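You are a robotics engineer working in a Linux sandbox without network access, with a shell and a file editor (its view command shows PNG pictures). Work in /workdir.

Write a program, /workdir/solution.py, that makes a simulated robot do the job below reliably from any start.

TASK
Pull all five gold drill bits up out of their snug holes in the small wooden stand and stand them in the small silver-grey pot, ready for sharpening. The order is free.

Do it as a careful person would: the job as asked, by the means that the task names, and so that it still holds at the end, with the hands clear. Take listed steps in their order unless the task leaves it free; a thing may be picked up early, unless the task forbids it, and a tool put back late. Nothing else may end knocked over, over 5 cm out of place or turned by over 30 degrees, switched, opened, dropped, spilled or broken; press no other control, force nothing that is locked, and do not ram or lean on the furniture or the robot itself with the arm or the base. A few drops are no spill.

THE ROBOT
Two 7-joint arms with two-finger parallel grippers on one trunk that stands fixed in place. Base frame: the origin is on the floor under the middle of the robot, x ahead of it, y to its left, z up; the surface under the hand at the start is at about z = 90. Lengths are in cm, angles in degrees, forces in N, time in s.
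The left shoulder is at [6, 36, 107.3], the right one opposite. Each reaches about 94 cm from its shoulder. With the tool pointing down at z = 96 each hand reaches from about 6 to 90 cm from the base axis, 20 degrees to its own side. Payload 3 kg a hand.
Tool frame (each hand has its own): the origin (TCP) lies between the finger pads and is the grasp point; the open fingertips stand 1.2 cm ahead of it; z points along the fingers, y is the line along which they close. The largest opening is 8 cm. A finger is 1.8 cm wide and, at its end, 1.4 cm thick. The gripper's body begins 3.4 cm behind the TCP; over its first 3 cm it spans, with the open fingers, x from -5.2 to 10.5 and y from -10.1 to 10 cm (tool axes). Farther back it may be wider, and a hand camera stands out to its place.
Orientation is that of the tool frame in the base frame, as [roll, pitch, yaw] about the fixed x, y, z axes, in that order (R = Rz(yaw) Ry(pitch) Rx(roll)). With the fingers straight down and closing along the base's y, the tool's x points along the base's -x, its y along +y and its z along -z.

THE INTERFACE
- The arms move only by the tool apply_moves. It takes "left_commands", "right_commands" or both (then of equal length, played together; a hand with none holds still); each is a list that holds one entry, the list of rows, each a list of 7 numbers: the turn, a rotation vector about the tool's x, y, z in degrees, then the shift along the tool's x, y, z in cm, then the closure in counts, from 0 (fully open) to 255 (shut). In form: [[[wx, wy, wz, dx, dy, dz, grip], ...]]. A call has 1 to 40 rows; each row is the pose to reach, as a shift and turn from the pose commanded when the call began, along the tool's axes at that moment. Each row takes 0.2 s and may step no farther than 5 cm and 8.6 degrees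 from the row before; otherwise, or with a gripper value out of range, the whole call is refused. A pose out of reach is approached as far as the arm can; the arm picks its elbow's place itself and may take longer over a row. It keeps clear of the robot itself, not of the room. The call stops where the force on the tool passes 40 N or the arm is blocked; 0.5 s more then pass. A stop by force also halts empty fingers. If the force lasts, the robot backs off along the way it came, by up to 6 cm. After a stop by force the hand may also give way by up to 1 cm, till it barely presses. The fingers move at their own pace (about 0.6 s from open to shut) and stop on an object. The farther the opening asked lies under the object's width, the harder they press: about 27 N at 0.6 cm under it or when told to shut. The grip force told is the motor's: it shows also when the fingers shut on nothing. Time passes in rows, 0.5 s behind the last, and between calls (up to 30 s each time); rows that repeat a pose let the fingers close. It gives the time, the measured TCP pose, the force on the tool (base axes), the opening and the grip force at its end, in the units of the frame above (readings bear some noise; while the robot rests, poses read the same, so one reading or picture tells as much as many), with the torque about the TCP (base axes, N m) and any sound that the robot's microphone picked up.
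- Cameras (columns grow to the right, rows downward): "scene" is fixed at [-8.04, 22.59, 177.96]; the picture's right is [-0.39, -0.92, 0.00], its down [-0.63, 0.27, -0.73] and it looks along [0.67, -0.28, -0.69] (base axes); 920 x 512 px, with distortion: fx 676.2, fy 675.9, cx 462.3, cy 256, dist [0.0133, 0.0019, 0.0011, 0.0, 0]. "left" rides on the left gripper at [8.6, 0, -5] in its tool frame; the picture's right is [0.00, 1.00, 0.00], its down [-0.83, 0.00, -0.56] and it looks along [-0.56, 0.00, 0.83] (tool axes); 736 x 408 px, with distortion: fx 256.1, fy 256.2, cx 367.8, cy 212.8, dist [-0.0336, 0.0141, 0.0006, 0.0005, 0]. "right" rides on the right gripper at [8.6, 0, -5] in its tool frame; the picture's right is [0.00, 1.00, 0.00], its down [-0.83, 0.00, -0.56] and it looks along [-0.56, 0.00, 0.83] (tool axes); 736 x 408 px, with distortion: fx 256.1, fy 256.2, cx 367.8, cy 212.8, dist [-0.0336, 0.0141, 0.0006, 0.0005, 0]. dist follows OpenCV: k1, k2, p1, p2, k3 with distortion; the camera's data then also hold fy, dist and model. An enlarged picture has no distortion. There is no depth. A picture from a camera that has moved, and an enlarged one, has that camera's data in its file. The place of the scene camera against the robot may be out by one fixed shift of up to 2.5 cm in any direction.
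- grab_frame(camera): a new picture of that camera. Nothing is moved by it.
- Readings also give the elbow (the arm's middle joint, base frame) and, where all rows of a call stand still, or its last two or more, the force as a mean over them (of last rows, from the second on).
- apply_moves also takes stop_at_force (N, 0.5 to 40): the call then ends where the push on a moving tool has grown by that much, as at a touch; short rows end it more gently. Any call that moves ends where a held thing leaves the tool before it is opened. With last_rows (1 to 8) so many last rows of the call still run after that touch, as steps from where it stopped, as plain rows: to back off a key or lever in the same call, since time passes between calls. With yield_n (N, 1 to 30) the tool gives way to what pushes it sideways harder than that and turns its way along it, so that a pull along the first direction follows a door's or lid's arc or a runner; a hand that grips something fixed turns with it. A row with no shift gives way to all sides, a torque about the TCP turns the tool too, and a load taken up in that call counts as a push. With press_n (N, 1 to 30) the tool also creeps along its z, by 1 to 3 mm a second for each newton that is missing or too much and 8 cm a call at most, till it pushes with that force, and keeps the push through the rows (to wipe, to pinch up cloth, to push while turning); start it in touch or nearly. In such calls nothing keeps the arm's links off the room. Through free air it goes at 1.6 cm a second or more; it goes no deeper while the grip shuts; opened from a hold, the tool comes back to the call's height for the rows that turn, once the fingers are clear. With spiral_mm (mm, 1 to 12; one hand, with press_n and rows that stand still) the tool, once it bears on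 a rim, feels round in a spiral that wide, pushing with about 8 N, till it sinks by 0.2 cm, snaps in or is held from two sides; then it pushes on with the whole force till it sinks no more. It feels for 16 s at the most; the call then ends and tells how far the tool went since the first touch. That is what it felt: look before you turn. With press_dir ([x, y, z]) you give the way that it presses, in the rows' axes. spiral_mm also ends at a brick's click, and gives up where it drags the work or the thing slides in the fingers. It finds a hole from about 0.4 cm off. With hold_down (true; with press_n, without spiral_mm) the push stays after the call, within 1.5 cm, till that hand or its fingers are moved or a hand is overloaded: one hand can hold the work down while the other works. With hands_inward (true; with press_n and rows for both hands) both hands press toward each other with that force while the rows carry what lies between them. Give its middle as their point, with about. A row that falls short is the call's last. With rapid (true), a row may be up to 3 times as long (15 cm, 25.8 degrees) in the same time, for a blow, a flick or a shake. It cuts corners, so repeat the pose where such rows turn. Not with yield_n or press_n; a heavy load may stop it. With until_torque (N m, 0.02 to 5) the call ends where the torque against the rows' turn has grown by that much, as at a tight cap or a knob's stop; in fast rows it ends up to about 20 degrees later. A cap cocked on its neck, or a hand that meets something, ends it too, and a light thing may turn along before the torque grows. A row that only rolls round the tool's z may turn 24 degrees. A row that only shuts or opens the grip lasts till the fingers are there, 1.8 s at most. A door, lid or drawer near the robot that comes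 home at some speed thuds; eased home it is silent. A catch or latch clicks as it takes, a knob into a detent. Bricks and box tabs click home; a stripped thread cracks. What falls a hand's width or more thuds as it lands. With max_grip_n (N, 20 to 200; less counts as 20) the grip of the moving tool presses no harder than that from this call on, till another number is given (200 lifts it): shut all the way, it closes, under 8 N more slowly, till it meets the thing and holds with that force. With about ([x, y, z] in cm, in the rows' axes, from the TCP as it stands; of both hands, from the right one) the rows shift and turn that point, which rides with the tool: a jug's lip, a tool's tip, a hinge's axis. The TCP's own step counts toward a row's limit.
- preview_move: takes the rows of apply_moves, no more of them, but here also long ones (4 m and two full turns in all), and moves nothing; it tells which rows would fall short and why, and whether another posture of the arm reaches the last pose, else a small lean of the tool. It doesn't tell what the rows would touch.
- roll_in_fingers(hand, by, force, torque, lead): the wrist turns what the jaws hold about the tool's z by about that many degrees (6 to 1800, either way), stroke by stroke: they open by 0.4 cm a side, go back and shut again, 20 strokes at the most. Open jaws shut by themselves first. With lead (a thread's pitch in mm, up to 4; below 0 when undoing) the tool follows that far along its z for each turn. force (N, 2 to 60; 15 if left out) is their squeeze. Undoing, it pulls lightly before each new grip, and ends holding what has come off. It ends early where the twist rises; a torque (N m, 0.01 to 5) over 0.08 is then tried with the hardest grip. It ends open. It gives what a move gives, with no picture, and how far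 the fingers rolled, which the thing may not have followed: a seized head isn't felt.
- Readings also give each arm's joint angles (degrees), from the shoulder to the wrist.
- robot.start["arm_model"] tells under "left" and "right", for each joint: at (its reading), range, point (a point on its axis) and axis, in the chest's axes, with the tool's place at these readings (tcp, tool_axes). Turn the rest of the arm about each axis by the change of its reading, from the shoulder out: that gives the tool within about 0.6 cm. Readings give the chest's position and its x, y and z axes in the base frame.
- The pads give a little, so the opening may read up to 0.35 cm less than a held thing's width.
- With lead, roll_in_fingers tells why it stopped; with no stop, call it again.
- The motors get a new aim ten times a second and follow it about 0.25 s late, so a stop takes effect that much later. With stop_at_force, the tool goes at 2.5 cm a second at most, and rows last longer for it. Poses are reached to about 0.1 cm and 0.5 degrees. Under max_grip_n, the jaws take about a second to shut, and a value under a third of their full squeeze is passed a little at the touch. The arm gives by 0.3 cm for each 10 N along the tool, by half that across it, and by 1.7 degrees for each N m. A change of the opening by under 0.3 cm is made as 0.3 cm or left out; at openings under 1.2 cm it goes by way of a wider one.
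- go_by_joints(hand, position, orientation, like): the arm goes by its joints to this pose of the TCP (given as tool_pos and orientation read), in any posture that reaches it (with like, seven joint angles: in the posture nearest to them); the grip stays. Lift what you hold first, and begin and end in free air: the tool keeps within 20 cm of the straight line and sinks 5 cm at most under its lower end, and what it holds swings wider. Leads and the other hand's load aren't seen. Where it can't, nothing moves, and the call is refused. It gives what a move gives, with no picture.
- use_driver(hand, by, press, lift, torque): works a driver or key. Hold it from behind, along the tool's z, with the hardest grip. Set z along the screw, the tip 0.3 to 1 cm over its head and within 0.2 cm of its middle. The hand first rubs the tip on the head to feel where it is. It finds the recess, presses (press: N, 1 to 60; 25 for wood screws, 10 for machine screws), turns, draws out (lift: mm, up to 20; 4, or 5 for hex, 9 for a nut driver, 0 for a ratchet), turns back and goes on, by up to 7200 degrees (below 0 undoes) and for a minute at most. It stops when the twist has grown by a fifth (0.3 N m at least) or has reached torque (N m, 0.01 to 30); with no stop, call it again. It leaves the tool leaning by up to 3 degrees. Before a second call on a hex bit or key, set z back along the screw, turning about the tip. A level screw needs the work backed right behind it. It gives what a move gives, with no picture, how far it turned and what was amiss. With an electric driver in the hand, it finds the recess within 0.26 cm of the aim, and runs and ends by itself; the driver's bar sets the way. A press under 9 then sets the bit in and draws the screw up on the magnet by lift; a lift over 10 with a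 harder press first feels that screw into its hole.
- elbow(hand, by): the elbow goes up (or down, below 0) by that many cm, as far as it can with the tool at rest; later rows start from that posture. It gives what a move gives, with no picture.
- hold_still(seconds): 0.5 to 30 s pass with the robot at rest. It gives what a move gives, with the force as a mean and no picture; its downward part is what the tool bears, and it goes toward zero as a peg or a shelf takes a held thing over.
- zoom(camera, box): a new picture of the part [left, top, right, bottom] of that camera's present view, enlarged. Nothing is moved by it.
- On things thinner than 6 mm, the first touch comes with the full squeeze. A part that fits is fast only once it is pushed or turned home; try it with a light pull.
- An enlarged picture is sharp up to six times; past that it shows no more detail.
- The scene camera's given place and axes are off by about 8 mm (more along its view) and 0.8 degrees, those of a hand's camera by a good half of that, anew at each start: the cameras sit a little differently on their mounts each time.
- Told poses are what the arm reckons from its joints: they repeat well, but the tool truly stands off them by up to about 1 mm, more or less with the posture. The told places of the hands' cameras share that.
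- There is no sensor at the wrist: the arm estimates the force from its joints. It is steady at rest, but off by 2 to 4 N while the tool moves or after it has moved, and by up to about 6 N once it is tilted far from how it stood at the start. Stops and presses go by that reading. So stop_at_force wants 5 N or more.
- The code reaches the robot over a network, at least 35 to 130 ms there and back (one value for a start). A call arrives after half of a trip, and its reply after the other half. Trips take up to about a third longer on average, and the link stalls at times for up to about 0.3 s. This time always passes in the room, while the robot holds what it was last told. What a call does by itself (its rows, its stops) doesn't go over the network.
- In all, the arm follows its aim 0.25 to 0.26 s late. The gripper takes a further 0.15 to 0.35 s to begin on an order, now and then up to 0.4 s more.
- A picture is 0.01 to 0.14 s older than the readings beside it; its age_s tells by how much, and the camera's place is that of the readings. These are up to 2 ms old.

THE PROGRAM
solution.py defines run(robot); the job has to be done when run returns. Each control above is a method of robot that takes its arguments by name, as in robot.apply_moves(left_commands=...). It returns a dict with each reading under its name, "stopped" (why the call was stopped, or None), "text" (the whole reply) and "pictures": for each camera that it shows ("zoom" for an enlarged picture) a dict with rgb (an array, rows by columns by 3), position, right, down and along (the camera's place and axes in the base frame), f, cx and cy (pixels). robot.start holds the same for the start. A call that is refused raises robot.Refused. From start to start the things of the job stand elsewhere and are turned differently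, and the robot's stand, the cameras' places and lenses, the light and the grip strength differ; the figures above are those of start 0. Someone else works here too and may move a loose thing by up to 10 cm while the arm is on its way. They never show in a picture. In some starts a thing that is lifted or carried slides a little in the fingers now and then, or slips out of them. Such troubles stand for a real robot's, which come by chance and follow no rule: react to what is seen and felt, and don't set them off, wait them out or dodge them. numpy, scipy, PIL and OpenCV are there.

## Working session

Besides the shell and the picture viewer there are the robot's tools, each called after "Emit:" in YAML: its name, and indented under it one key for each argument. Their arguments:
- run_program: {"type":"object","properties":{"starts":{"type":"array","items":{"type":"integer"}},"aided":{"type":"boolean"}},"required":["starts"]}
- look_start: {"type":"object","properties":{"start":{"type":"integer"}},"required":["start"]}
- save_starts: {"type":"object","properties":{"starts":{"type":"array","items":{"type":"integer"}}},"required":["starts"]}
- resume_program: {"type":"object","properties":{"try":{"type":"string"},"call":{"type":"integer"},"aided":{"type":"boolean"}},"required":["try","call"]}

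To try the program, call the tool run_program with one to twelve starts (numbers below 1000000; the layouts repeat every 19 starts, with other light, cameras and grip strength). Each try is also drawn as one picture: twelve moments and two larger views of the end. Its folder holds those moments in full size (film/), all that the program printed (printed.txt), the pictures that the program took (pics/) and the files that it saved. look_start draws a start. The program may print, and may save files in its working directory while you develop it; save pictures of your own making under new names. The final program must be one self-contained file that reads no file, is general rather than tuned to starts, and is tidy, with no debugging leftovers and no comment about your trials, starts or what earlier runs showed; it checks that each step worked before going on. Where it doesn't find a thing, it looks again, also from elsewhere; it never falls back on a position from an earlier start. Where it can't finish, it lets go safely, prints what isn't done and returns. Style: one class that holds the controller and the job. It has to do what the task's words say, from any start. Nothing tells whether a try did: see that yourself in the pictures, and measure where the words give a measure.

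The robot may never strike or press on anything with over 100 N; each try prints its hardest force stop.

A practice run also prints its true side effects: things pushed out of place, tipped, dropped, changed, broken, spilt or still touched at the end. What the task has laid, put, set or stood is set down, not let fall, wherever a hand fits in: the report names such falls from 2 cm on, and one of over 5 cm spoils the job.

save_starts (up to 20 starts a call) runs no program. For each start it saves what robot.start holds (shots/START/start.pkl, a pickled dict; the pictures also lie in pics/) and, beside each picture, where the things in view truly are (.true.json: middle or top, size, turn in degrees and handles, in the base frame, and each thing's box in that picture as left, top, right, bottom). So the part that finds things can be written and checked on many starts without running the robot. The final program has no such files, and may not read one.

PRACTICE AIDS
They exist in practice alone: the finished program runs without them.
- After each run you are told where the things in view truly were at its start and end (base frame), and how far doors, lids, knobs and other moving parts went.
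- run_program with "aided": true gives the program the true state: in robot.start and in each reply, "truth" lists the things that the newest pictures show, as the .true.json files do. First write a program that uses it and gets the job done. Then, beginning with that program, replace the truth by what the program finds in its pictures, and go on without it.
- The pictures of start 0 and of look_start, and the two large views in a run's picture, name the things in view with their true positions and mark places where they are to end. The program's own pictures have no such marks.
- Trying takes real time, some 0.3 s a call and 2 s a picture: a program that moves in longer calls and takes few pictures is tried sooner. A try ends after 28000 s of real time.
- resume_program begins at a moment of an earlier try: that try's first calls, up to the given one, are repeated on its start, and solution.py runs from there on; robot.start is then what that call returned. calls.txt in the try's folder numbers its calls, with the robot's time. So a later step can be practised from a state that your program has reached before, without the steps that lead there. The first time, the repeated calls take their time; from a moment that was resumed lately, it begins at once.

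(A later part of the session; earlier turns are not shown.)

```bash
cd /workdir; cat parts/p1.py; cat devtail.py; cat devtest.py; cat ed.py
```

```text
    # ---------------------------------------------------------------- the arms' geometry

    def make_arm(self, hand):
        """Joint axes, limits and a covering of balls, at the arm's start posture in the base frame."""
        start = self.robot.start
        model = start["arm_model"][hand]
        chest = pose_of(np.transpose(start["chest axes"]), start["chest position"])
        axis = unit(np.array(model["axis"]) @ chest[:3, :3].T)
        point = apply(chest, model["point"])
        tool = chest @ pose_of(Rotation.from_matrix(np.transpose(model["tool_axes"])).as_matrix(), model["tcp"])
        side = np.sign(axis[0, 2])
        shoulder, elbow, wrist, flange = point[[0, 3, 4, 6]]
        upper = unit(point[2] - shoulder)
        fore = axis[4] * np.sign(axis[4] @ (wrist - elbow))
        back = -tool[:3, 2]
        balls = [(0, shoulder - k * UP, 7.0) for k in (10, 18, 26)]
        balls += [(1, shoulder + k * axis[1], 6.2) for k in (-7, 0, 7)]
        balls += [(1, shoulder + k * upper, 6.3) for k in (9, 16, 23)]
        balls += [(2, (shoulder + 25 * upper + elbow) / 2 + k * axis[3], 5.5) for k in (-3, 3)]
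        balls += [(3, elbow + k * axis[3], 5.8) for k in (-6, 0, 6)]
        balls += [(3, (wrist - 31.4 * fore + elbow) / 2 + k * axis[3], 5.5) for k in (-3, 3)]
        balls += [(3, wrist - k * fore, 6.0) for k in (29.4, 25.4)]
        balls += [(4, wrist - a * fore + side * b * axis[5], r) for a, b, r in (
            (22, 0, 6), (18, 3, 5.5), (14, 6.5, 4.3), (10.5, 8, 4), (7, 8.5, 4.3), (3.5, 8, 5), (0, 7.5, 5.7), (0, 4, 5.7))]
        balls += [(5, wrist, 5.4), (5, (wrist + flange + 10.7 * back) / 2, 5.2)]
        balls += [(5, flange + k * back, 5.0) for k in (9.7, 14.2)]
        link, centre, radius = map(np.array, zip(*balls))
        return dict(axis=axis, point=point, zero=np.radians(model["at"]), limits=np.radians(model["range"]),
                    camera=np.linalg.inv(self.tool(hand)) @ self.first_views[hand]["pose"],
                    tool=tool, side=side, link=link, centre=np.c_[centre, np.ones(len(link))], radius=radius)

    def hand_balls(self, opening, hand=None):
        """Balls (x, y, z, radius) in the tool frame that cover the gripper; the first twelve are the fingers."""
        balls = []
        for side in (-1, 1):
            balls += [(x, side * (opening / 2 + 0.72), z, 0.75) for x in (-0.35, 0.35) for z in (0.55, -0.1)]
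            balls += [(0, side * (opening / 2 + 1.5), -1.5, 1.05), (0, side * (opening / 2 + 1.7), -2.8, 1.15)]
        balls += [(x, y, -4.3, 0.85) for x in (-1, 1) for y in np.linspace(-9.4, 9.4, 13)]
        balls += [(0, y, z, r) for z, r in ((-6, 2.2), (-8.7, 2.7)) for y in np.linspace(r - 10.5, 10.5 - r, 7)]
        balls += [(x, y, z, 1.2) for x in (-1.1, 1.1) for y in (-9.2, 9.2) for z in (-6, -8, -10)]
        balls += [(-4.25, y, z, 1.45) for y in (-0.7, 0.7) for z in (-5.7, -7.5)]
        balls += [(x, 0, 0.4 * x - 10.7, 0.85) for x in (3.5, 5, 6.5)] + [(9.4, 0, -6.8, 2.1)]
        balls += [(x, y, -13.6, 2.5) for x in (-1.3, 1.3) for y in (4.5, 7)] + [(0, 0, -13.8, 4.9), (0, -8, -11.8, 2.6)]
        return np.array(balls) * [1, -self.arms[hand or self.hand]["side"], 1, 1]

    def tool_balls(self):
        """The gripper as it is now, with the bit that it holds."""
        balls = self.hand_balls(self.opening())
        if self.held:
            line = np.linspace(*self.held["in_hand"], 14)
            balls = np.vstack([balls, np.c_[line, np.full(len(line), 0.6)]])
        return balls

    def other_hand(self):
        return HANDS[self.hand == "left"]

    def shoulder(self, hand):
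        return apply(self.to_bench, self.arms[hand]["point"])[0]

    def joints(self, hand=None):
        return np.radians(self.reading[(hand or self.hand) + "_joint angles"])

    def tool(self, hand=None):
        hand = hand or self.hand
        axes = Rotation.from_euler("xyz", self.reading[hand + "_orientation"], degrees=True).as_matrix()
        return self.to_bench @ pose_of(axes, self.reading[hand + "_tool_pos"])

    def chain(self, postures, hand=None):
        """For each posture, how its seven links have moved, and the tool's pose."""
        arm = self.arms[hand or self.hand]
        frame, links = self.to_bench, []
        for axis, point, angle in zip(arm["axis"], arm["point"], (np.atleast_2d(postures) - arm["zero"]).T):
            axes = turn(angle[:, None] * axis)
            frame = frame @ pose_of(axes, point - axes @ point)
            links.append(frame)
        return np.stack(links, 1), frame @ arm["tool"]

    def solve(self, postures, goals, rounds=30):
        """Damped least-squares inverse kinematics: postures that keep off the limits, and which of them arrived."""
        arm = self.arms[self.hand]
        low, high = arm["limits"].T + [[0.2], [-0.2]]
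        for _ in range(rounds):
            links, tools = self.chain(postures)
            axes = np.einsum("nkij,kj->nki", links[..., :3, :3], arm["axis"])
            points = np.einsum("nkij,kj->nki", links[..., :3, :3], arm["point"]) + links[..., :3, 3]
            twist = Rotation.from_matrix(goals[..., :3, :3] @ tools[:, :3, :3].transpose(0, 2, 1)).as_rotvec()
            error = np.hstack([(goals[..., :3, 3] - tools[:, :3, 3]) / 30, twist])
            jacobian = np.concatenate([np.cross(axes, tools[:, None, :3, 3] - points) / 30, axes], 2)
            gram = jacobian.transpose(0, 2, 1) @ jacobian + 0.002 * np.eye(6)
            step = (jacobian @ np.linalg.solve(gram, error[..., None]))[..., 0]
            postures = np.clip(postures + step / np.maximum(1, abs(step).max(1, keepdims=True) / 0.4), low, high)
        return postures, abs(error).max(1) < 0.003

    def link_balls(self, links, hand=None):
        arm = self.arms[hand or self.hand]
        return np.einsum("nkij,kj->nki", links[:, arm["link"], :3], arm["centre"])

    # ---------------------------------------------------------------- free room

    @staticmethod
    def stamp(grid, low, high, distance):
        """Enter a solid that lies between two corners, given its distance function, into a map."""
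        first = np.clip(np.floor(low - FAR - MAP_ORIGIN), 0, MAP_SHAPE).astype(int)
        last = np.clip(np.ceil(high + FAR + 1 - MAP_ORIGIN), 0, MAP_SHAPE).astype(int)
        window = tuple(map(slice, first, last))
        if (last > first).all():
            points = np.stack(np.mgrid[window], -1).astype(np.float32) + MAP_ORIGIN.astype(np.float32)
            grid[window] = np.minimum(grid[window], distance(points))

    @staticmethod
    def overshoot(excess):
        return np.linalg.norm(np.maximum(excess, 0), axis=-1) + np.minimum(excess.max(-1), 0)

    def stamp_box(self, grid, box):
        low, high = np.array(box[::2], float), np.array(box[1::2], float)
        self.stamp(grid, low, high, lambda p: self.overshoot(np.maximum(low - p, p - high)))

    def stamp_cylinder(self, grid, axis, middle, radius, half):
        reach = np.where(np.arange(3) == axis, half, radius)

        def distance(points):
            offset = points - middle
            radial = np.linalg.norm(np.delete(offset, axis, -1), axis=-1)
            return self.overshoot(np.stack([abs(offset[..., axis]) - half, radial - radius], -1))
        self.stamp(grid, middle - reach, middle + reach, distance)

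    def stamp_rod(self, grid, start, end, radius):
        start, end = np.array(start, float), np.array(end, float) + 1e-3
        self.stamp(grid, np.minimum(start, end) - radius, np.maximum(start, end) + radius,
                   lambda p: rod_distance(p, start, end) - radius)

    def make_fixed_map(self):
        grid = np.full(MAP_SHAPE, FAR, np.float32)
        for box in FIXED_BOXES:
            self.stamp_box(grid, box)
        for cylinder in FIXED_CYLINDERS:
            self.stamp_cylinder(grid, *cylinder)
        for rod in FIXED_RODS:
            self.stamp_rod(grid, *rod)
        return grid

    def map_robot(self):
        """Add the trunk and the resting arm to what is built in."""
        other = self.other_hand()
        self.room_map = self.fixed_map.copy()
        self.stamp_rod(self.room_map, *apply(self.to_bench, [[-8, 0, 60], [-8, 0, 190]]), 7)
        links, tools = self.chain(self.joints(other), other)
        centres = np.vstack([self.link_balls(links, other)[0],
                             apply(tools[0], [[0, 0, -2], [0, -7, -7], [0, 0, -9], [0, 7, -7], [8, 0, -7]])])
        for centre, radius in zip(centres, np.r_[self.arms[other]["radius"] + 3, 8, 8, 9, 8, 7]):
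            self.stamp_rod(self.room_map, centre, centre, radius)
        self.map_things()

    def map_things(self, without=()):
        """Add the pot and the bits, as far as they are known."""
        self.map = self.room_map.copy()
        if self.pot is not None:
            self.stamp_cylinder(self.map, 2, np.r_[self.pot, 94.25], 3.0, 4.25)
        for bit in self.bits:
            if bit["ends"] is not None and not any(bit is other for other in without):
                self.stamp_rod(self.map, *bit["ends"], bit["diameter"] / 2)

    def distance(self, points, grid=None):
        cells = np.moveaxis(points - MAP_ORIGIN, -1, 0)
        return map_coordinates(self.map if grid is None else grid, cells, order=1, mode="nearest")

    def ball_room(self, tools, balls, grid=None):
        return (self.distance(apply(tools, balls[:, :3]), grid) - balls[:, 3]).min(-1)

    def arm_room(self, links, tools):
        """The least gap of the arm's links to the room, and of the hand to its own arm."""
        arm = self.arms[self.hand]
        centres = self.link_balls(links)
        gap = (self.distance(centres) - arm["radius"])[:, arm["link"] > 1].min(1) - 0.7
        corners = apply(tools, [[9.4, 0, -6.8], [0, -8.5, -9], [0, 8.5, -9], [0, 0, 0], [0, 0, 10]])
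        inner = arm["link"] < 5
        apart = np.linalg.norm(corners[:, :, None] - centres[:, None, inner], axis=-1) - arm["radius"][inner] - 3.5
        return np.minimum(gap, 3 * apart.min((1, 2)))

    def room(self, postures, balls):
        links, tools = self.chain(postures)
        return np.minimum(self.arm_room(links, tools), self.ball_room(tools, balls))



import pickle as _pk, time as _tm, traceback as _tb
class _Proxy:
    def __init__(s, r): s.r = r; s.start = r.start; s.Refused = r.Refused; s.log = [("start", {}, r.start)]
    def __getattr__(s, n):
        def f(**k):
            try: o = getattr(s.r, n)(**k)
            except s.r.Refused as e:
                s.log.append((n, k, str(e))); raise
            s.log.append((n, k, o))
            if o.get("stopped") and "stop_at_force" not in k: print(len(s.log) - 1, "STOP", n, o["stopped"], file=_F)
            return o
        return f
def _fmt(x):
    try: return x if isinstance(x, str) else np.round(np.asarray(x, float), 2)
    except Exception: return str(x)
def run(robot):
    global _F
    _F = open("trace.txt", "w"); p = _Proxy(robot); np.set_printoptions(precision=2, suppress=True, linewidth=200)
    BitMover.trace = lambda s, *a: print(len(p.log) - 1, "%.0f" % s.reading["time"], *map(_fmt, a), file=_F, flush=True)
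    b = BitMover(p)
    try: b.run()
    except Exception:
        t = _tb.format_exc(); print(t, file=_F); print("CRASH", " | ".join(l.strip() for l in t.splitlines()[-4:])[-300:])
    finally:
        print("t=%.0f cpu=%.0f calls=%d" % (b.reading["time"], _tm.process_time(), len(p.log)))
        _pk.dump(dict(log=p.log, to_bench=b.to_bench, mounts=b.mounts, hand=b.hand), open("log.pkl", "wb")); _F.close()

_take = BitMover.take
def _take_drop(s, bit):
    first = "dropped" not in bit and bit["where"] == "stand"
    _take(s, bit)
    if first and bit["post"] in _DROPS:
        bit["dropped"] = True
        rng = np.random.default_rng(int(abs(s.bench_place[:2]).sum() * 10) + bit["post"] + _SEED)
        plan = s.plan_standing(bit, bit["in_hand"]); route = s.find_route(plan["posture"], 3.0)
        qs = np.vstack([np.linspace(a, b, 10) for a, b in zip([s.joints()] + route, route)])
        s.travel(qs[int(len(qs) * rng.uniform(0.15, 0.85))])
        s.trace("FORCED DROP at", s.tool()[:3, 3])
        s.robot.apply_moves(**{s.hand + "_commands": [[[0, 0, 0, 0, 0, 0, 190]] * 4 + [[0, 0, 0, 0, 0, 0, 255]] * 4]})
        s.play(np.zeros((3, 6)))
BitMover.take = _take_drop
_DROPS, _SEED = (3, 1), 0
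def sub(f,a,b):
    f='/workdir/parts/p%d.py'%f if isinstance(f,int) else f
    s=open(f).read(); assert s.count(a)==1,(f,a,s.count(a)); open(f,'w').write(s.replace(a,b))
```

```bash
cd /workdir; cat parts/p4.py
```

```text
    # ---------------------------------------------------------------- surveying

    def bits_in(self, *places):
        return [bit for bit in self.bits if bit["where"] in places]

    def leaning(self):
        return [bit for bit in self.bits_in("pot") if unit(bit["ends"][1] - bit["ends"][0])[2] < 0.99]

    @staticmethod
    def seat_of(post):
        """Foot and tip of a bit that stands in that post."""
        return np.array([0, POSTS[post], PLANK[5]]) + np.outer([0, bit_length(BORES[post])], UP)

    def sight_stand(self):
        """Find the stand roughly, turning the hands on the spot if the first pictures don't show it."""
        if self.spot_stand(self.first_views.values()):
            return
        for roll in (-1.2, 1.2, -2.4, 2.4):
            for self.hand in HANDS:
                home = self.tool()
                self.glide(home @ pose_of(turn(roll * UP), -4 * UP), stop_at_force=8)
                views = [self.snap(), self.snap("scene")]
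                self.glide(home)
                if self.spot_stand(views):
                    return
        raise Trouble("the stand is not to be seen")

    def measure_stand(self, views=()):
        """Fit the bench frame and the camera's mount to close views of the stand from several sides."""
        views = list(views)
        for _ in range(6):
            self.map_robot()
            views.append(self.look_at(STAND_MARKS, (17, 27), views))
            agreeing = self.fit_stand(views, (14, 9, 6, 4, 3))
            self.trace("stand", self.bench_place, self.mounts[self.hand], agreeing)
            if sum(count >= 30 for count in agreeing) >= 4:
                self.map_robot()
                return views
        raise Trouble("the stand could not be measured")

    def filled_posts(self):
        """The posts over which gold shows, seen twice from across the row."""
        views = [self.look_at(STAND_MARKS, (20, 30), side=np.array([-0.6, y, 0.78])) for y in (-0.2, 0.2)]
        scores = np.mean([self.post_scores(view) for view in views], 0)
        self.trace("posts", scores)
        return [post for post in range(len(POSTS)) if scores[post] > 0.5]

    def survey(self):
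        """Tie the bench frame to the stand, pick the working arm, and find the bits and the pot."""
        self.sight_stand()
        self.hand = min(HANDS, key=lambda hand: np.linalg.norm(self.shoulder(hand)[:2]))
        self.map_robot()
        self.set_opening(3.0)
        views = []
        while not (views and self.spot_stand(views[-1:])):
            if len(views) == 3:
                raise Trouble("the stand is not to be seen from near")
            views.append(self.look_at(STAND_MARKS, (26, 36), views, margin=5.0))
        views = self.measure_stand(views[-1:])
        scores = np.max([self.post_scores(view) for view in views], 0) + np.mean([self.post_scores(view) for view in views], 0)
        self.trace("posts", scores)
        self.bits = [dict(diameter=BORES[post], length=bit_length(BORES[post]), post=post, where="stand",
                          ends=self.seat_of(post), tries=0) for post in sorted(np.argsort(-scores)[:BIT_COUNT])[::-1]]
        self.park_other_arm()
        self.find_pot(views)

    def park_other_arm(self):
        """Draw the resting arm back, if it hangs near the stretch of bench that the working arm needs."""
        worker, shoulder = self.hand, self.shoulder(self.hand)

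        def nearness(tools):
            return np.min([rod_distance(tools[..., :3, 3], shoulder + 15 * UP, np.array([x, y, 125]))
                           for x, y in ((0, 0), (-30, 15), (-30, -12))], 0)

        def strokes(choices):
            reach, height = np.clip(choices[:, 1:2], 25, 50), np.clip(choices[:, 2:3], 15, 30)
            outward = turn(choices[:, :1] * UP) @ self.to_bench[:3, :3]
            tools = pose_of(turn(choices[:, 3:] * UP) @ np.diag([-1, 1, -1]),
                            self.shoulder(self.hand) + reach * outward[:, :, 0] + height * UP)
            return tools, tools, 0.15 * np.maximum(45 - nearness(tools), 0) + 9 * np.maximum(abs(choices[:, 0]) - 1.1, 0)

        self.trace("idle", nearness(self.tool(self.other_hand())))
        if nearness(self.tool(self.other_hand())) < 32:
            self.hand = self.other_hand()
            self.map_robot()
            choices = self.random.uniform([-1.1, 25, 15, -np.pi], [1.1, 50, 30, np.pi], (1500, 4))
            plan = self.choose(strokes, choices, np.array([0.1, 3, 3, 0.2]), self.tool_balls(), margin=6.0)
            self.trace("park", plan["cost"], plan["choice"], nearness(plan["top"]))
            if plan["cost"] < HOPELESS:
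                with suppress(Trouble):
                    self.travel(plan["posture"], 6.0)
            self.hand = worker
        self.map_robot()

    def search(self, guesses, guesses_in, confirm, origin):
        """Look closely at the best guesses, and while there are none over more of the bench, from the origin outward.

        guesses_in gives (score, points) pairs for a view; confirm looks at such points and tells if the thing is there.
        """
        unseen = np.mgrid[-50:17:4, -28:41:4, origin[2]:origin[2] + 0.5].reshape(3, -1).T
        unseen = unseen[np.min([self.distance(unseen * [1, 1, 0] + z * UP, self.room_map) for z in (97, 108, 125)], 0) > 1.5]
        tried = []
        for _ in range(16):
            guesses = [(score, points) for score, points in guesses
                       if all(np.linalg.norm(points.mean(0) - place) > 3 for place in tried)]
            try:
                if guesses:
                    points = max(guesses, key=lambda guess: guess[0])[1]
                    tried.append(points.mean(0))
                    if confirm(points):
                        return True
                elif len(unseen):
                    away = np.linalg.norm(unseen - unseen[np.linalg.norm(unseen - origin, axis=1).argmin()], axis=1)
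                    patch, unseen = unseen[away < 15], unseen[away > 5]
                    view = self.look_at(patch, (22, 36))
                    guesses = guesses_in(view)
                    near = np.linalg.norm(unseen - self.camera_pose(view)[:3, 3], axis=1) < 48
                    unseen = unseen[~(near & view["sees"](unseen))]
            except Slip:
                raise
            except Trouble as trouble:
                self.recover(trouble)
        return False

    def set_pot(self, middle):
        for bit in self.bits_in("pot"):
            bit["ends"] = bit["ends"] + np.r_[middle - self.pot, 0]
        self.pot = middle
        self.map_things()

    def find_pot(self, views):
        """Find the pot, in these views or in new ones, and measure its place in two close views."""
        def guesses_in(view):
            return [(score, self.rim(middle)) for score, middle in self.pot_guesses(view)
                    if score > 0.45 and self.distance(np.r_[middle, 97][None], self.room_map)[0] > 1.5]

        def confirm(rim):
            view = self.look_at(rim, (22, 32))
            middle = self.pot_in(view, rim.mean(0)[:2])
            if middle is None:
                return False
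            other = self.look_at(self.rim(middle), (18, 26), [view])
            middle = self.fit_pot([view, other], middle)[0]
            matches = [self.rim_match(one, middle)[1] for one in (view, other)]
            self.trace("confirm", middle, matches)
            found = sum(matches) > (1.2 if known and np.linalg.norm(middle - self.pot) < 0.8 else 1.65)
            if found:
                self.set_pot(middle)
            return found

        known = self.pot is not None
        guesses = [guess for view in (*views, self.snap("scene")) for guess in guesses_in(view)]
        guesses += [(0.65, self.rim(self.pot))] if known else []
        if not self.search(guesses, guesses_in, confirm, np.r_[self.pot if known else (-20, 0), RIM_HEIGHT]):
            raise Trouble("the pot is not to be seen")

    def pot_stayed(self, view):
        """Check the pot's place against a view; if it is not there, find it anew."""
        middle = self.pot_in(view, self.pot)
        if middle is not None and np.linalg.norm(middle - self.pot) < 0.8:
            return True
        self.find_pot([view])
        return False

    def inspect_pot(self):
        """See from several sides where the pot is and how the bits stand in it. Returns the bits that do not show."""
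        views, missing = [], self.bits_in("pot")
        for _ in range(4):
            if not missing:
                break
            marks = self.rim(self.pot) + np.outer(np.arange(12) % 2, 3 * UP)
            views.append(self.look_at(marks, (15, 23), views))
            if not self.pot_stayed(views[-1]):
                views = []
            elif len(views) > 1:
                self.set_pot(self.fit_pot(views, self.pot)[0])
                missing = self.fit_potted(views)
                self.map_things()
        return missing

    def find_bit(self, bit):
        """See where a bit has got to: back into its hole, onto the bench, or into the pot."""
        def confirm(streak):
            views = [self.look_at(streak, (17, 25))]
            guesses = [guess for _, guess in self.streak_guesses(views[0], bit) if cdist(guess, streak).min() < 9]
            if not guesses:
                return False
            for _ in range(2):
                views.append(self.look_at(guesses[0], (15, 23), views))
            ends, gold = self.fit_loose(views, bit, guesses[0])
            if gold > 0.6:
                bit.update(where="bench", ends=ends)
            return gold > 0.6

        place = bit["last_seen"]
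        bit["ends"] = None
        self.map_things()
        if np.linalg.norm((place - self.seat_of(bit["post"])[0])[:2]) < 2 and bit["post"] in self.filled_posts():
            bit.update(where="stand", ends=self.seat_of(bit["post"]))
        elif not (np.linalg.norm(place[:2] - self.pot) < 7 and self.is_in_pot(bit)):
            if not self.search([], lambda view: self.streak_guesses(view, bit), confirm, np.r_[place[:2], BENCH_TOP + 1]):
                bit["tries"] += 3
                raise Trouble("a dropped bit is not to be seen")
        self.map_things()

    def is_in_pot(self, bit):
        bit.update(where="pot", ends=np.r_[self.pot, POT_FLOOR] + np.outer([0, bit["length"]], UP))
        if self.inspect_pot():
            bit.update(where="lost", ends=None)
        return bit["where"] == "pot"

    # ---------------------------------------------------------------- planning for a bit

    @staticmethod
    def tools_for(in_hand, feet, axes, rolls):
        """Tool poses that put a bit, with foot and tip at in_hand in the tool frame, on those feet and along those axes."""
        sides = np.stack([np.cos(rolls), np.sin(rolls), 0 * rolls], 1)
        return rod_frame(feet, axes, sides) @ np.linalg.inv(rod_frame(in_hand[0], unit(in_hand[1] - in_hand[0]), [0, 1, 0]))

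    @staticmethod
    def holds_for(bit):
        """Ways to hold the bit near its tip, plainest first: (cost, foot and tip in the tool frame)."""
        def hold(slant, depth):
            return np.outer([depth - bit["length"], depth], [np.sin(slant), 0, -np.cos(slant)])

        if bit["where"] == "stand":
            return [(0.8 * abs(slant) + 1.0 * bool(slant), hold(slant, min(0.9, bit["length"] - 9.7)))
                    for slant in np.radians([0, 25, -25, 45, -45, 65, 85])]
        tilt = np.arccos(unit(bit["ends"][1] - bit["ends"][0])[2])
        return [(cost, hold(sign * (tilt - less), depth) + [0, 0, (1.2 - bit["diameter"] / 2 - 1.1 * less) * np.sin(tilt)])
                for cost, less, depth in ((0, 0, 1.3), (1, 0, 2.6), (3, 0.25, 1.5), (3, -0.25, 1.5), (3, 0, 4.2)) for sign in (1, -1)]

    def plan_grasp(self, bit, in_hand, near=None):
        """The hand's way straight down to the bit; a bit on the bench is planned for with the last stretch left out."""
        foot, tip = bit["ends"] + LAST_STRETCH * UP * (bit["where"] == "bench")

        def strokes(choices):
            ends = self.tools_for(in_hand, foot, unit(tip - foot), choices[:, 0])
            return shifted(ends, 7.5 * UP), ends, 0.3 * abs(ends[:, 1, 1]) + 50 * (ends[:, 2, 2] > 0.1)

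        self.map_things(without=[bit])
        plan = self.choose(strokes, self.random.uniform(-np.pi, np.pi, (300, 1)), np.array([0.2]),
                           self.hand_balls(bit["diameter"] + 1.3), near)
        self.map_things()
        return plan

    def plan_standing(self, bit, in_hand, near=None, blocked=()):
        """How to stand a bit, held as given, in the pot: upright by the wall and right down, if the room allows.

        The free parameters are the foot's place, the lean, the hand's roll and how far short of the floor it stops.
        """
        radius, length, others = bit["diameter"] / 2, bit["length"], self.bits_in("pot")
        entry = max([RIM_HEIGHT] + [other["ends"][:, 2].max() for other in others]) + 2.5
        balls = self.hand_balls(bit["diameter"] + 0.7)

        def within(offsets, limit):
            return offsets * np.minimum(1, limit / np.linalg.norm(offsets, axis=1, keepdims=True).clip(1e-6))

        def strokes(choices):
            foot = within(choices[:, :2], FLOOR_RADIUS - radius - 0.25)
            lean = choices[:, 2:4] * (np.linalg.norm(choices[:, 2:4], axis=1, keepdims=True) > 0.7)
            mouth = within(foot + lean, MOUTH_RADIUS - radius - 0.35)
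            axes = unit(np.c_[mouth - foot, np.full(len(foot), RIM_HEIGHT - POT_FLOOR)])
            feet, short = np.c_[self.pot + foot, np.full(len(foot), POT_FLOOR)], np.clip(choices[:, 5], 0, MOST_SHORT - 0.4)
            seated = self.tools_for(in_hand, feet, axes, choices[:, 4])
            tops, ends = shifted(seated, axes * (entry - POT_FLOOR) / axes[:, 2:]), shifted(seated, axes * short[:, None])
            line = feet[:, None] + (short[:, None] + np.linspace(0, length + 2, 40))[..., None] * axes[:, None]
            cost = 1.2 * lean.any(1) + 0.1 * np.linalg.norm(lean, axis=1) + 0.4 * (short > 0) + 0.8 * short + 4 * (short > 1.6)
            cost += 0.6 * (FLOOR_RADIUS - radius - 0.25 - np.linalg.norm(foot, axis=1))
            offsets = apply(ends, balls[:, :3]) - np.r_[self.pot, RIM_HEIGHT]
            gap = self.overshoot(np.stack([np.linalg.norm(offsets[..., :2], axis=-1) - RIM_RADIUS, offsets[..., 2]], -1))
            cost += 15 * np.maximum(0.3 - (gap - balls[:, 3]).min(1), 0)
            for other in others:
                gap = rod_distance(line, *other["ends"]).min(1) - radius - other["diameter"] / 2
                cost += 6 * np.maximum(0.45 - gap, 0)
                top = apply(np.linalg.inv(ends), np.linspace(other["ends"].mean(0), other["ends"][1], 12))
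                gap = self.overshoot(abs(top + 1.2 * UP) - [0.95, radius + 1.9, 2.4]).min(1) - other["diameter"] / 2
                cost += 2 * np.clip(0.45 - gap, 0, 1)
                apart = np.arctan2(*foot.T) - np.arctan2(*(other["ends"][0, :2] - self.pot))
                cost += 0.5 * (1 - np.cos(BIT_COUNT * apart)) / len(others) * (len(others) < BIT_COUNT - 1)
            reach = feet[:, None] + np.linspace(8, length + entry - POT_FLOOR, 14)[:, None] * axes[:, None]
            cost += self.crowding(self.distance(reach, self.room_map).min(1) - radius, 1.5)
            for place in blocked:
                cost += 2 * np.maximum(1.2 - np.linalg.norm(line - place, axis=-1).min(1), 0)
            return tops, ends, cost

        choices = self.random.uniform([-2, -2, -4, -4, -np.pi, -4], [2, 2, 4, 4, np.pi, 4], (2400, 6))
        choices[::2, 2:4] = 0
        choices[:1600, 5] = -0.5
        return self.choose(strokes, choices, np.array([0.3, 0.3, 0.4, 0.4, 0.15, 0.4]), balls, near)

    def plan_transfer(self, bit):
        """A way to hold the bit that suits both its place and the pot, with the stroke that takes it."""
        best = None
        for cost, in_hand in self.holds_for(bit):
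            if best and best[0] < 3.0 + cost:
                break
            grasp = self.plan_grasp(bit, in_hand)
            if best and best[0] < 1.0 + cost + grasp["cost"]:
                continue
            standing = self.plan_standing(bit, in_hand, grasp["posture"])
            if standing["cost"] < HOPELESS:
                grasp = self.plan_grasp(bit, in_hand, standing["posture"])
            self.trace("plan", in_hand[0], grasp["cost"], standing["cost"], standing["choice"])
            cost += grasp["cost"] + min(standing["cost"], HOPELESS - 5 if bit["where"] == "bench" else np.inf)
            if not best or cost < best[0]:
                best = cost, in_hand, grasp
        if best[0] > HOPELESS + 5:
            raise Trouble("the hand finds no room to take a bit to the pot")
        return best[1:]

    # ---------------------------------------------------------------- the steps of the job

    def take(self, bit):
        """Grip the bit near its tip and lift it straight up."""
        in_hand, plan = self.plan_transfer(bit)
        lying = bit["where"] == "bench"
        end = shifted(plan["end"], -(LAST_STRETCH + 0.2) * UP * lying)
        self.set_opening(bit["diameter"] + 1.3)
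        self.travel(plan["posture"])
        self.glide(plan["end"], stop_at_force=10)
        if lying:
            self.glide(end, 0.2, stop_at_force=6)
        arrived = np.linalg.norm((self.tool() - end)[:3, 3]) < 0.8
        if arrived:
            self.set_opening(0)
        self.trace("grip", arrived, self.opening(), self.reading[self.hand + "_force"], self.tool()[:3, 3])
        if not (arrived and self.holds(bit)):
            self.set_opening(bit["diameter"] + 1.3)
            self.glide(plan["top"])
            if not lying:
                self.measure_stand()
            bit.update(where="lost", last_seen=bit["ends"].mean(0))
            raise Trouble("the fingers did not get the bit")
        if lying:
            in_hand = apply(np.linalg.inv(self.tool()), bit["ends"]) * [1, 0, 1]
        bit.update(where="hand", in_hand=in_hand, ends=None, gripped_at=self.opening())
        self.held = bit
        self.map_things()
        if self.glide(plan["top"], 0.8):
            self.let_go(plan["top"])
            raise Trouble("the bit did not come up")

    def height_in_pot(self, bit):
        return apply(self.tool(), bit["in_hand"])[0, 2] - POT_FLOOR

    def lower(self, bit, top, end, wary):
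        """Lower the bit into the pot till it touches, if wary stage by stage; back off if the pot is not in its place."""
        up = unit((top - end)[:3, 3])
        safe = top
        for height in (3.8, 2.5, 1.2, 0) if wary else (0,):
            goal = shifted(end, height * up)
            touched = self.glide(goal, 0.5, stop_at_force=7)
            view = self.snap()
            if self.shows_rim(view, self.pot):
                middle = self.pot_in(view, self.pot)
                if middle is None or np.linalg.norm(middle - self.pot) > 0.9:
                    self.trace("pushed", self.height_in_pot(bit))
                    self.glide(safe, 0.7)
                    return
            self.trace("down", bool(touched), self.height_in_pot(bit), self.reading[self.hand + "_force"])
            if touched:
                return
            safe = goal

    def let_go(self, top):
        """Open the fingers a little and draw them off along the bit."""
        bit, ends = self.held, apply(self.tool(), self.held["in_hand"])
        bit.update(where="lost", last_seen=ends.mean(0))
        if np.linalg.norm(ends[0, :2] - self.pot) < MOUTH_RADIUS and ends[0, 2] < RIM_HEIGHT:
            bit.update(where="pot", ends=ends - (ends[0, 2] - POT_FLOOR) * UP)
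        self.set_opening(bit["diameter"] + 0.7)
        self.glide(top, 0.8)
        self.map_things()

    def stand_in_pot(self, bit):
        """Carry the held bit over the pot, lower it in and let go, trying other spots while it catches on something."""
        blocked = []
        for _ in range(8):
            plan = self.plan_standing(bit, bit["in_hand"], blocked=blocked)
            self.trace("standing", plan["cost"], plan["choice"])
            if plan["cost"] > HOPELESS:
                break
            camera = dict(camera=self.hand, pose=np.linalg.inv(self.to_bench) @ plan["top"] @ self.arms[self.hand]["camera"],
                          sees=lambda points: self.in_sight(plan["top"][None], points, self.tool_balls())[0])
            if self.shows_rim(camera, self.pot):
                self.travel(plan["posture"])
                view = self.snap()
            else:
                view = self.look_at(self.rim(self.pot), (16, 28))
            before = self.pot
            if not self.pot_stayed(view) and np.linalg.norm(self.pot - before) > 0.5:
                self.inspect_pot()
                continue
            self.travel(plan["posture"])
            self.glide(plan["top"])
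            self.lower(bit, plan["top"], plan["end"], wary=bool(blocked or self.leaning()))
            planned = apply(plan["end"], bit["in_hand"])[0, 2] - POT_FLOOR
            if self.height_in_pot(bit) < min(max(planned + 0.6, 1.7 + len(blocked)), MOST_SHORT):
                return self.let_go(plan["top"])
            blocked.append(apply(self.tool(), bit["in_hand"])[0])
            self.glide(plan["top"], 0.7)
            self.inspect_pot()
        self.put_back(bit)
        raise Trouble("a bit could not be stood in the pot")

    def put_back(self, bit):
        """Return the held bit to its hole, feeling for the bore."""
        plan = self.plan_grasp(dict(bit, ends=self.seat_of(bit["post"]) + 4.2 * UP), bit["in_hand"])
        if plan["cost"] > HOPELESS:
            raise Trouble("the hand finds no room to put a bit back")
        self.travel(plan["posture"])
        self.glide(plan["end"], stop_at_force=7)
        self.play(np.zeros((3, 6)), press_n=6, spiral_mm=5, press_dir=(-self.tool()[2, :3]).tolist())
        self.trace("back", self.tool()[:3, 3] - plan["end"][:3, 3])
        if self.tool()[2, 3] < plan["end"][2, 3] - 0.4:
            self.glide(shifted(self.tool(), (PLANK[5] - POT_FLOOR - self.height_in_pot(bit)) * UP), 0.5, stop_at_force=7)
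        self.let_go(shifted(self.tool(), 7 * UP))

    def recover(self, trouble):
        """Get the hand clear after a step that went wrong."""
        print("Trouble:", trouble)
        balls, here = self.tool_balls(), self.tool()
        goals = shifted(here, 3 * unit(np.vstack([UP, -here[:3, 2], circle(8) + UP])))
        with suppress(Trouble):
            self.glide(goals[self.ball_room(goals, balls).argmax()], 0.8)

    def give_up(self):
        """Get rid of a held bit: back into its hole, else straight down onto what is under it."""
        for _ in range(2):
            with suppress(Trouble):
                if self.held:
                    self.put_back(self.held)
        with suppress(Trouble):
            if self.held:
                here = self.tool()
                self.glide(shifted(here, (BENCH_TOP - POT_FLOOR - self.height_in_pot(self.held)) * UP), 1.0, stop_at_force=7)
                self.let_go(here)

    def advance(self, bit):
        """Take a bit from wherever it is into the pot, and check that it shows there."""
        if bit["where"] == "lost":
            self.find_bit(bit)
        if bit["where"] in ("stand", "bench"):
            self.take(bit)
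        if bit["where"] == "hand":
            self.stand_in_pot(bit)
            if self.inspect_pot():
                bit.update(where="lost", last_seen=np.r_[self.pot, RIM_HEIGHT])

    def to_do(self):
        bits = self.bits_in("hand") + self.bits_in("lost", "bench") + self.bits_in("stand")
        return [bit for bit in bits if bit["tries"] < MOST_TRIES]

    def move_bits(self):
        while self.to_do():
            bit = self.to_do()[0]
            bit["tries"] += 1
            try:
                self.advance(bit)
            except Trouble as trouble:
                self.recover(trouble)
            if bit["tries"] >= MOST_TRIES:
                self.give_up()

    def check_result(self):
        """Look at the stand and the pot once more, and put what is amiss back on the list."""
        filled = self.filled_posts()
        for bit in self.bits:
            if bit["post"] in filled:
                bit.update(where="stand", ends=self.seat_of(bit["post"]))
        self.map_things()
        if not self.pot_stayed(self.look_at(self.rim(self.pot), (32, 42), margin=6.0)):
            for bit in self.inspect_pot():
                bit.update(where="lost", last_seen=np.r_[self.pot, RIM_HEIGHT])
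            raise Trouble("the pot was not where it had been")

    def report(self):
        if not self.bits:
            print("Not done: the stand with the bits was not found, and nothing was moved.")
        for bit in self.bits_in("stand", "hand", "bench", "lost"):
            place = "was not found again" if bit["where"] == "lost" else f"is left where it is ({bit['where']})"
            print(f"Not done: the {10 * bit['diameter']:.0f} mm bit {place}.")
        if len(self.bits_in("pot")) == BIT_COUNT:
            print("Done: all five bits stand in the pot.")

    def run(self):
        for _ in range(4):
            try:
                if self.pot is None:
                    self.survey()
                self.move_bits()
                self.check_result()
                if not self.to_do():
                    break
            except Trouble as trouble:
                self.recover(trouble)
        self.report()


def run(robot):
    BitMover(robot).run()
```

```bash
cd /workdir; cat parts/p3.py
```

```text
    # ---------------------------------------------------------------- moving

    def call(self, control, **arguments):
        """Use one of the robot's controls. Returns why it was stopped, if it was."""
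        try:
            reply = getattr(self.robot, control)(**arguments)
        except self.robot.Refused as refusal:
            raise Refusal(f"{control} was refused: {refusal}")
        self.reading.update(reply)
        if self.held:
            self.check_hold(self.held)
        return reply["stopped"]

    def holds(self, bit):
        return -0.38 < self.opening() - bit["diameter"] < 0.25

    def check_hold(self, bit):
        """Notice a bit that has left the fingers, or has slid to their ends, where the pads sink in deeper."""
        foot, tip = bit["in_hand"]
        if not self.holds(bit):
            self.held = None
            bit.update(where="lost", last_seen=apply(self.tool(), bit["in_hand"]).mean(0))
            raise Slip("a bit slipped out of the fingers")
        if self.opening() < bit["gripped_at"] - 0.07:
            axis = unit(foot - tip)
            bit.update(in_hand=bit["in_hand"] + max(0.6 - tip @ axis, 0) * axis, gripped_at=0)
            self.trace("slid", self.opening())

    def play(self, rows, **options):
        rows = [[*map(float, row), self.grip[self.hand]] for row in rows]
        return self.call("apply_moves", **{self.hand + "_commands": [rows]}, **options)

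    def glide(self, goal, pace=1.5, **options):
        """Move the tool along a straight line, by about pace cm a row."""
        step = np.linalg.inv(self.tool()) @ goal
        row = np.r_[Rotation.from_matrix(step[:3, :3]).as_rotvec(degrees=True), step[:3, 3]]
        count = int(np.clip(max(np.linalg.norm(row[:3]) / 4, np.linalg.norm(row[3:]) / pace) + 1, 1, 40))
        return self.play(np.linspace(0 * row, row, count + 1)[1:], **options)

    def set_opening(self, opening):
        self.held = None
        self.grip[self.hand] = int(round(255 * (1 - opening / 8)))
        self.play(np.zeros((3, 6)))

    def opening(self):
        return self.reading[self.hand + "_width"]

    def find_route(self, goal, margin):
        """Postures that lead to the goal with room to spare, from a lazily checked random roadmap."""
        start, balls = self.joints(), self.tool_balls()
        ends = np.array([start, goal])
        end_room = np.minimum(self.room(ends, balls), margin)

        def spare(postures):
            wanted = (end_room - 0.3 + 0.12 * cdist(postures * LEVERS, ends * LEVERS)).min(1)
            return self.room(postures, balls) - np.minimum(wanted, margin)

        def free(a, b):
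            return spare(np.linspace(a, b, int(np.linalg.norm((a - b) * LEVERS)) + 3)).min() > 0

        if free(start, goal):
            return [goal]
        low, high = self.arms[self.hand]["limits"].T + [[0.2], [-0.2]]
        for count, spread in ((300, 0.3), (600, 0.6), (1200, 1.0)):
            nodes = start + np.clip(self.random.uniform(-0.3, 1.3, (count, 1)), 0, 1) * (goal - start)
            nodes += self.random.normal(0, spread, (count, 7)) * self.random.uniform(0.1, 1, (count, 1))
            raised = shifted(self.chain(nodes[::2])[1], self.random.uniform(0, 15, (count // 2, 1)) * UP)
            nodes[::2] = self.solve(nodes[::2], raised, 6)[0]
            nodes = np.clip(nodes, low, high)
            nodes = np.vstack([ends, nodes[(spare(nodes) > 0.3) & (self.chain(nodes)[1][:, 2, 2] < 0.3)]])
            lengths = cdist(nodes * LEVERS, nodes * LEVERS) ** 1.3 + 15
            checked = set()
            for _ in range(count):
                total, before = dijkstra(lengths, indices=1, return_predecessors=True)
                if not np.isfinite(total[0]):
                    break
                path = [0]
                while path[-1] != 1:
                    path.append(before[path[-1]])
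                for a, b in zip(path, path[1:]):
                    if (a, b) not in checked and not free(nodes[a], nodes[b]):
                        lengths[a, b] = lengths[b, a] = np.inf
                        break
                    checked.add((a, b))
                else:
                    return self.shorten(nodes[path], free)
        return None

    @staticmethod
    def shorten(path, free):
        route, at = [], 0
        while at < len(path) - 1:
            at = next(k for k in range(len(path) - 1, at, -1) if k == at + 1 or free(path[at], path[k]))
            route.append(path[at])
        return route

    def swing(self, start, end, splits=3):
        """Go from one posture to another; a move that is refused is made in halves, a very short one in a straight line."""
        goal = self.chain(end)[1][0]
        pose = np.linalg.inv(self.to_bench) @ goal
        try:
            stopped = self.call(
                "go_by_joints", hand=self.hand, position=pose[:3, 3].tolist(), like=np.degrees(end).tolist(),
                orientation=Rotation.from_matrix(pose[:3, :3]).as_euler("xyz", degrees=True).tolist())
        except Refusal:
            self.trace("refused", splits)
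            if splits:
                self.swing(start, (start + end) / 2, splits - 1)
                return self.swing((start + end) / 2, end, splits - 1)
            stopped = self.glide(goal, stop_at_force=12)
        if stopped:
            raise Trouble(f"the arm was stopped on its way: {stopped}")

    def travel(self, goal, margin=3.0):
        """Take the arm to a posture, round whatever is in the way."""
        route = self.find_route(goal, margin) or self.find_route(goal, margin / 2)
        if not route:
            raise Trouble("there is no free way for the arm")
        for start, end in zip([self.joints()] + route, route):
            postures = np.linspace(start, end, int(abs((end - start) * LEVERS).max() / 40) + 2)
            for pair in zip(postures, postures[1:]):
                self.swing(*pair)

    # ---------------------------------------------------------------- choosing poses

    @staticmethod
    def crowding(room, margin):
        return 3 * np.maximum(1 - room / margin, 0) ** 2 + 25 * np.maximum(margin / 5 - room, 0)

    def hand_cost(self, tops, ends, balls, margin):
        """How close the hand comes to the room and to loose things on the straight way from top to end."""
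        tools = np.stack([ends + share * (tops - ends) for share in (0, 0.1, 0.25, 0.5, 0.75, 1)], 1)
        room = self.ball_room(tools, balls, self.room_map).min(1)
        gap = self.ball_room(tools[:, :3], balls).min(1)
        return self.crowding(room, margin) + 3 * np.clip(0.3 - gap, 0, 2) + 0.4 * np.clip(1.2 - gap, 0, 1)

    def arm_cost(self, seeds, tops, ends, near, margin, rounds):
        """Postures for the tops, and how awkward the arm is on the way from there to the ends."""
        postures, arrived = self.solve(seeds, tops, rounds)
        low, high = self.arms[self.hand]["limits"].T
        moving, room, play = postures, FAR, np.pi
        for share in (0, 1 / 3, 2 / 3, 1):
            if share:
                moving, followed = self.solve(moving, tops + share * (ends - tops), 4)
                arrived &= followed
            room = np.minimum(room, self.arm_room(*self.chain(moving)))
            play = np.minimum(play, np.minimum(moving - low, high - moving).min(1))
        cost = self.crowding(room, margin) + 5 * np.maximum(0.42 - play, 0) + 1000 * ~arrived
        cost += 2 * np.maximum(abs(moving - postures).max(1) - 0.6, 0)
        return postures, cost + 0.012 * np.linalg.norm((postures - near) * LEVERS, axis=1)

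    def choose(self, strokes, choices, jitter, balls, near=None, margin=3.0):
        """The best straight stroke of the tool, with a posture for its top.

        strokes turns rows of free parameters into top poses, end poses and costs of its own;
        the given choices of those are sifted and the best of them are improved by random jitter.
        """
        near = self.joints() if near is None else near
        tops, ends, cost = strokes(choices)
        choices = choices[np.argsort(cost + self.hand_cost(tops, ends, balls, margin))[:max(200, len(choices) // 8)]]
        choices = np.repeat(choices, 2, 0)
        seeds = near + self.random.normal(0, 0.7, (len(choices), 7)) * (np.arange(len(choices)) % 2)[:, None]
        for step in range(9):
            tops, ends, cost = strokes(choices)
            postures, arm = self.arm_cost(seeds, tops, ends, near, margin, 8 if step else 25)
            cost = cost + arm + self.hand_cost(tops, ends, balls, margin)
            best = np.argsort(cost)[:25]
            plan = dict(top=tops[best[0]], end=ends[best[0]], posture=postures[best[0]], cost=cost[best[0]],
                        choice=choices[best[0]])
            if step >= 2 and not 2.5 < plan["cost"] < 40:
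                break
            noise = np.tile(np.r_[0, 0.2, 0.3, 0.5, 0.5, 0.7, 1, 1], len(best))[:, None]
            choices = np.repeat(choices[best], 8, 0) + noise * jitter * self.random.normal(size=(len(noise), len(jitter)))
            seeds = np.repeat(postures[best], 8, 0) + noise * self.random.normal(0, 0.2, (len(noise), 7))
        return plan

    def in_sight(self, tools, points, balls):
        """Which of the points the hand's camera sees from each of the tool poses."""
        view = self.first_views[self.hand]
        cameras = tools @ self.arms[self.hand]["camera"]
        pixels = self.project(view, points, cameras)
        seen = ((pixels > 12) & (pixels < view["size"] - 12)).all(-1)
        eye = self.arms[self.hand]["camera"][:3, 3]
        rays = unit(apply(np.linalg.inv(tools), points) - eye)
        for ball in balls[balls[:, 2] > -3]:
            away = np.linalg.norm(ball[:3] - eye)
            seen &= rays @ (ball[:3] - eye) < np.sqrt(away ** 2 - ball[3] ** 2)
        lines = np.linspace(points + 0 * cameras[:, None, :3, 3], cameras[:, None, :3, 3] + 0 * points, 18)[1:-2]
        return seen & (self.distance(lines, self.room_map).min(0) > 0.2)

    def look_at(self, points, span, unlike=(), side=None, margin=3.0):
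        """Bring the hand's camera to where it sees most of the points, from within a span of distances.

        It looks from above, or from the given side, and otherwise than in the given views.
        """
        camera, balls = self.arms[self.hand]["camera"], self.tool_balls()
        earlier = np.array([self.camera_pose(view) for view in unlike]).reshape(-1, 4, 4)

        def strokes(choices):
            heading, lean, aim, away = choices[:, :1], choices[:, 1:3], choices[:, 3:5], np.clip(choices[:, 5:], *span)
            axes = turn(np.c_[lean, 0 * heading]) @ turn(heading * UP) @ np.diag([-1, 1, -1])
            sight = unit(np.c_[aim, np.ones(len(aim))]) * away @ camera[:3, :3].T + camera[:3, 3]
            tools = pose_of(axes, points.mean(0) - np.einsum("nij,nj->ni", axes, sight))
            cost = 6 * (1 - self.in_sight(tools, points, balls).mean(1)) + 0.5 * np.linalg.norm(lean, axis=1)
            cameras = tools @ camera
            bearing = unit(cameras[:, :3, 3] - points.mean(0))
            cost += 4 * (np.maximum(0.85 - bearing[:, 2], 0) if side is None else np.linalg.norm(bearing - side, axis=1))
            cost += 2.0 * (self.ball_room(tools, balls) < margin)
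            if self.held:
                foot, tip = self.held["in_hand"]
                cost += 1.5 * np.arccos(np.clip(axes[:, 2] @ unit(tip - foot), -1, 1))
            for pose in earlier:
                turned = Rotation.from_matrix(cameras[:, :3, :3] @ pose[:3, :3].T).magnitude()
                parallax = np.linalg.norm(bearing - unit(pose[:3, 3] - points.mean(0)), axis=1)
                cost += 1.5 * np.maximum(1 - turned / 0.9, 0) + 2.5 * np.maximum(1 - parallax / 0.45, 0)
            return tools, tools, cost

        choices = self.random.uniform([-np.pi, -0.8, -0.8, -0.5, -0.45, span[0]],
                                      [np.pi, 0.8, 0.8, 0.5, 0.25, span[1]], (1500, 6))
        plan = self.choose(strokes, choices, np.array([0.2, 0.1, 0.1, 0.08, 0.08, 2]), balls, margin=margin)
        self.trace("look", plan["cost"], plan["top"][:3, 3])
        if plan["cost"] > 25:
            raise Trouble("the camera can't be brought to a view of the place")
        self.travel(plan["posture"], margin)
        return self.snap()
```

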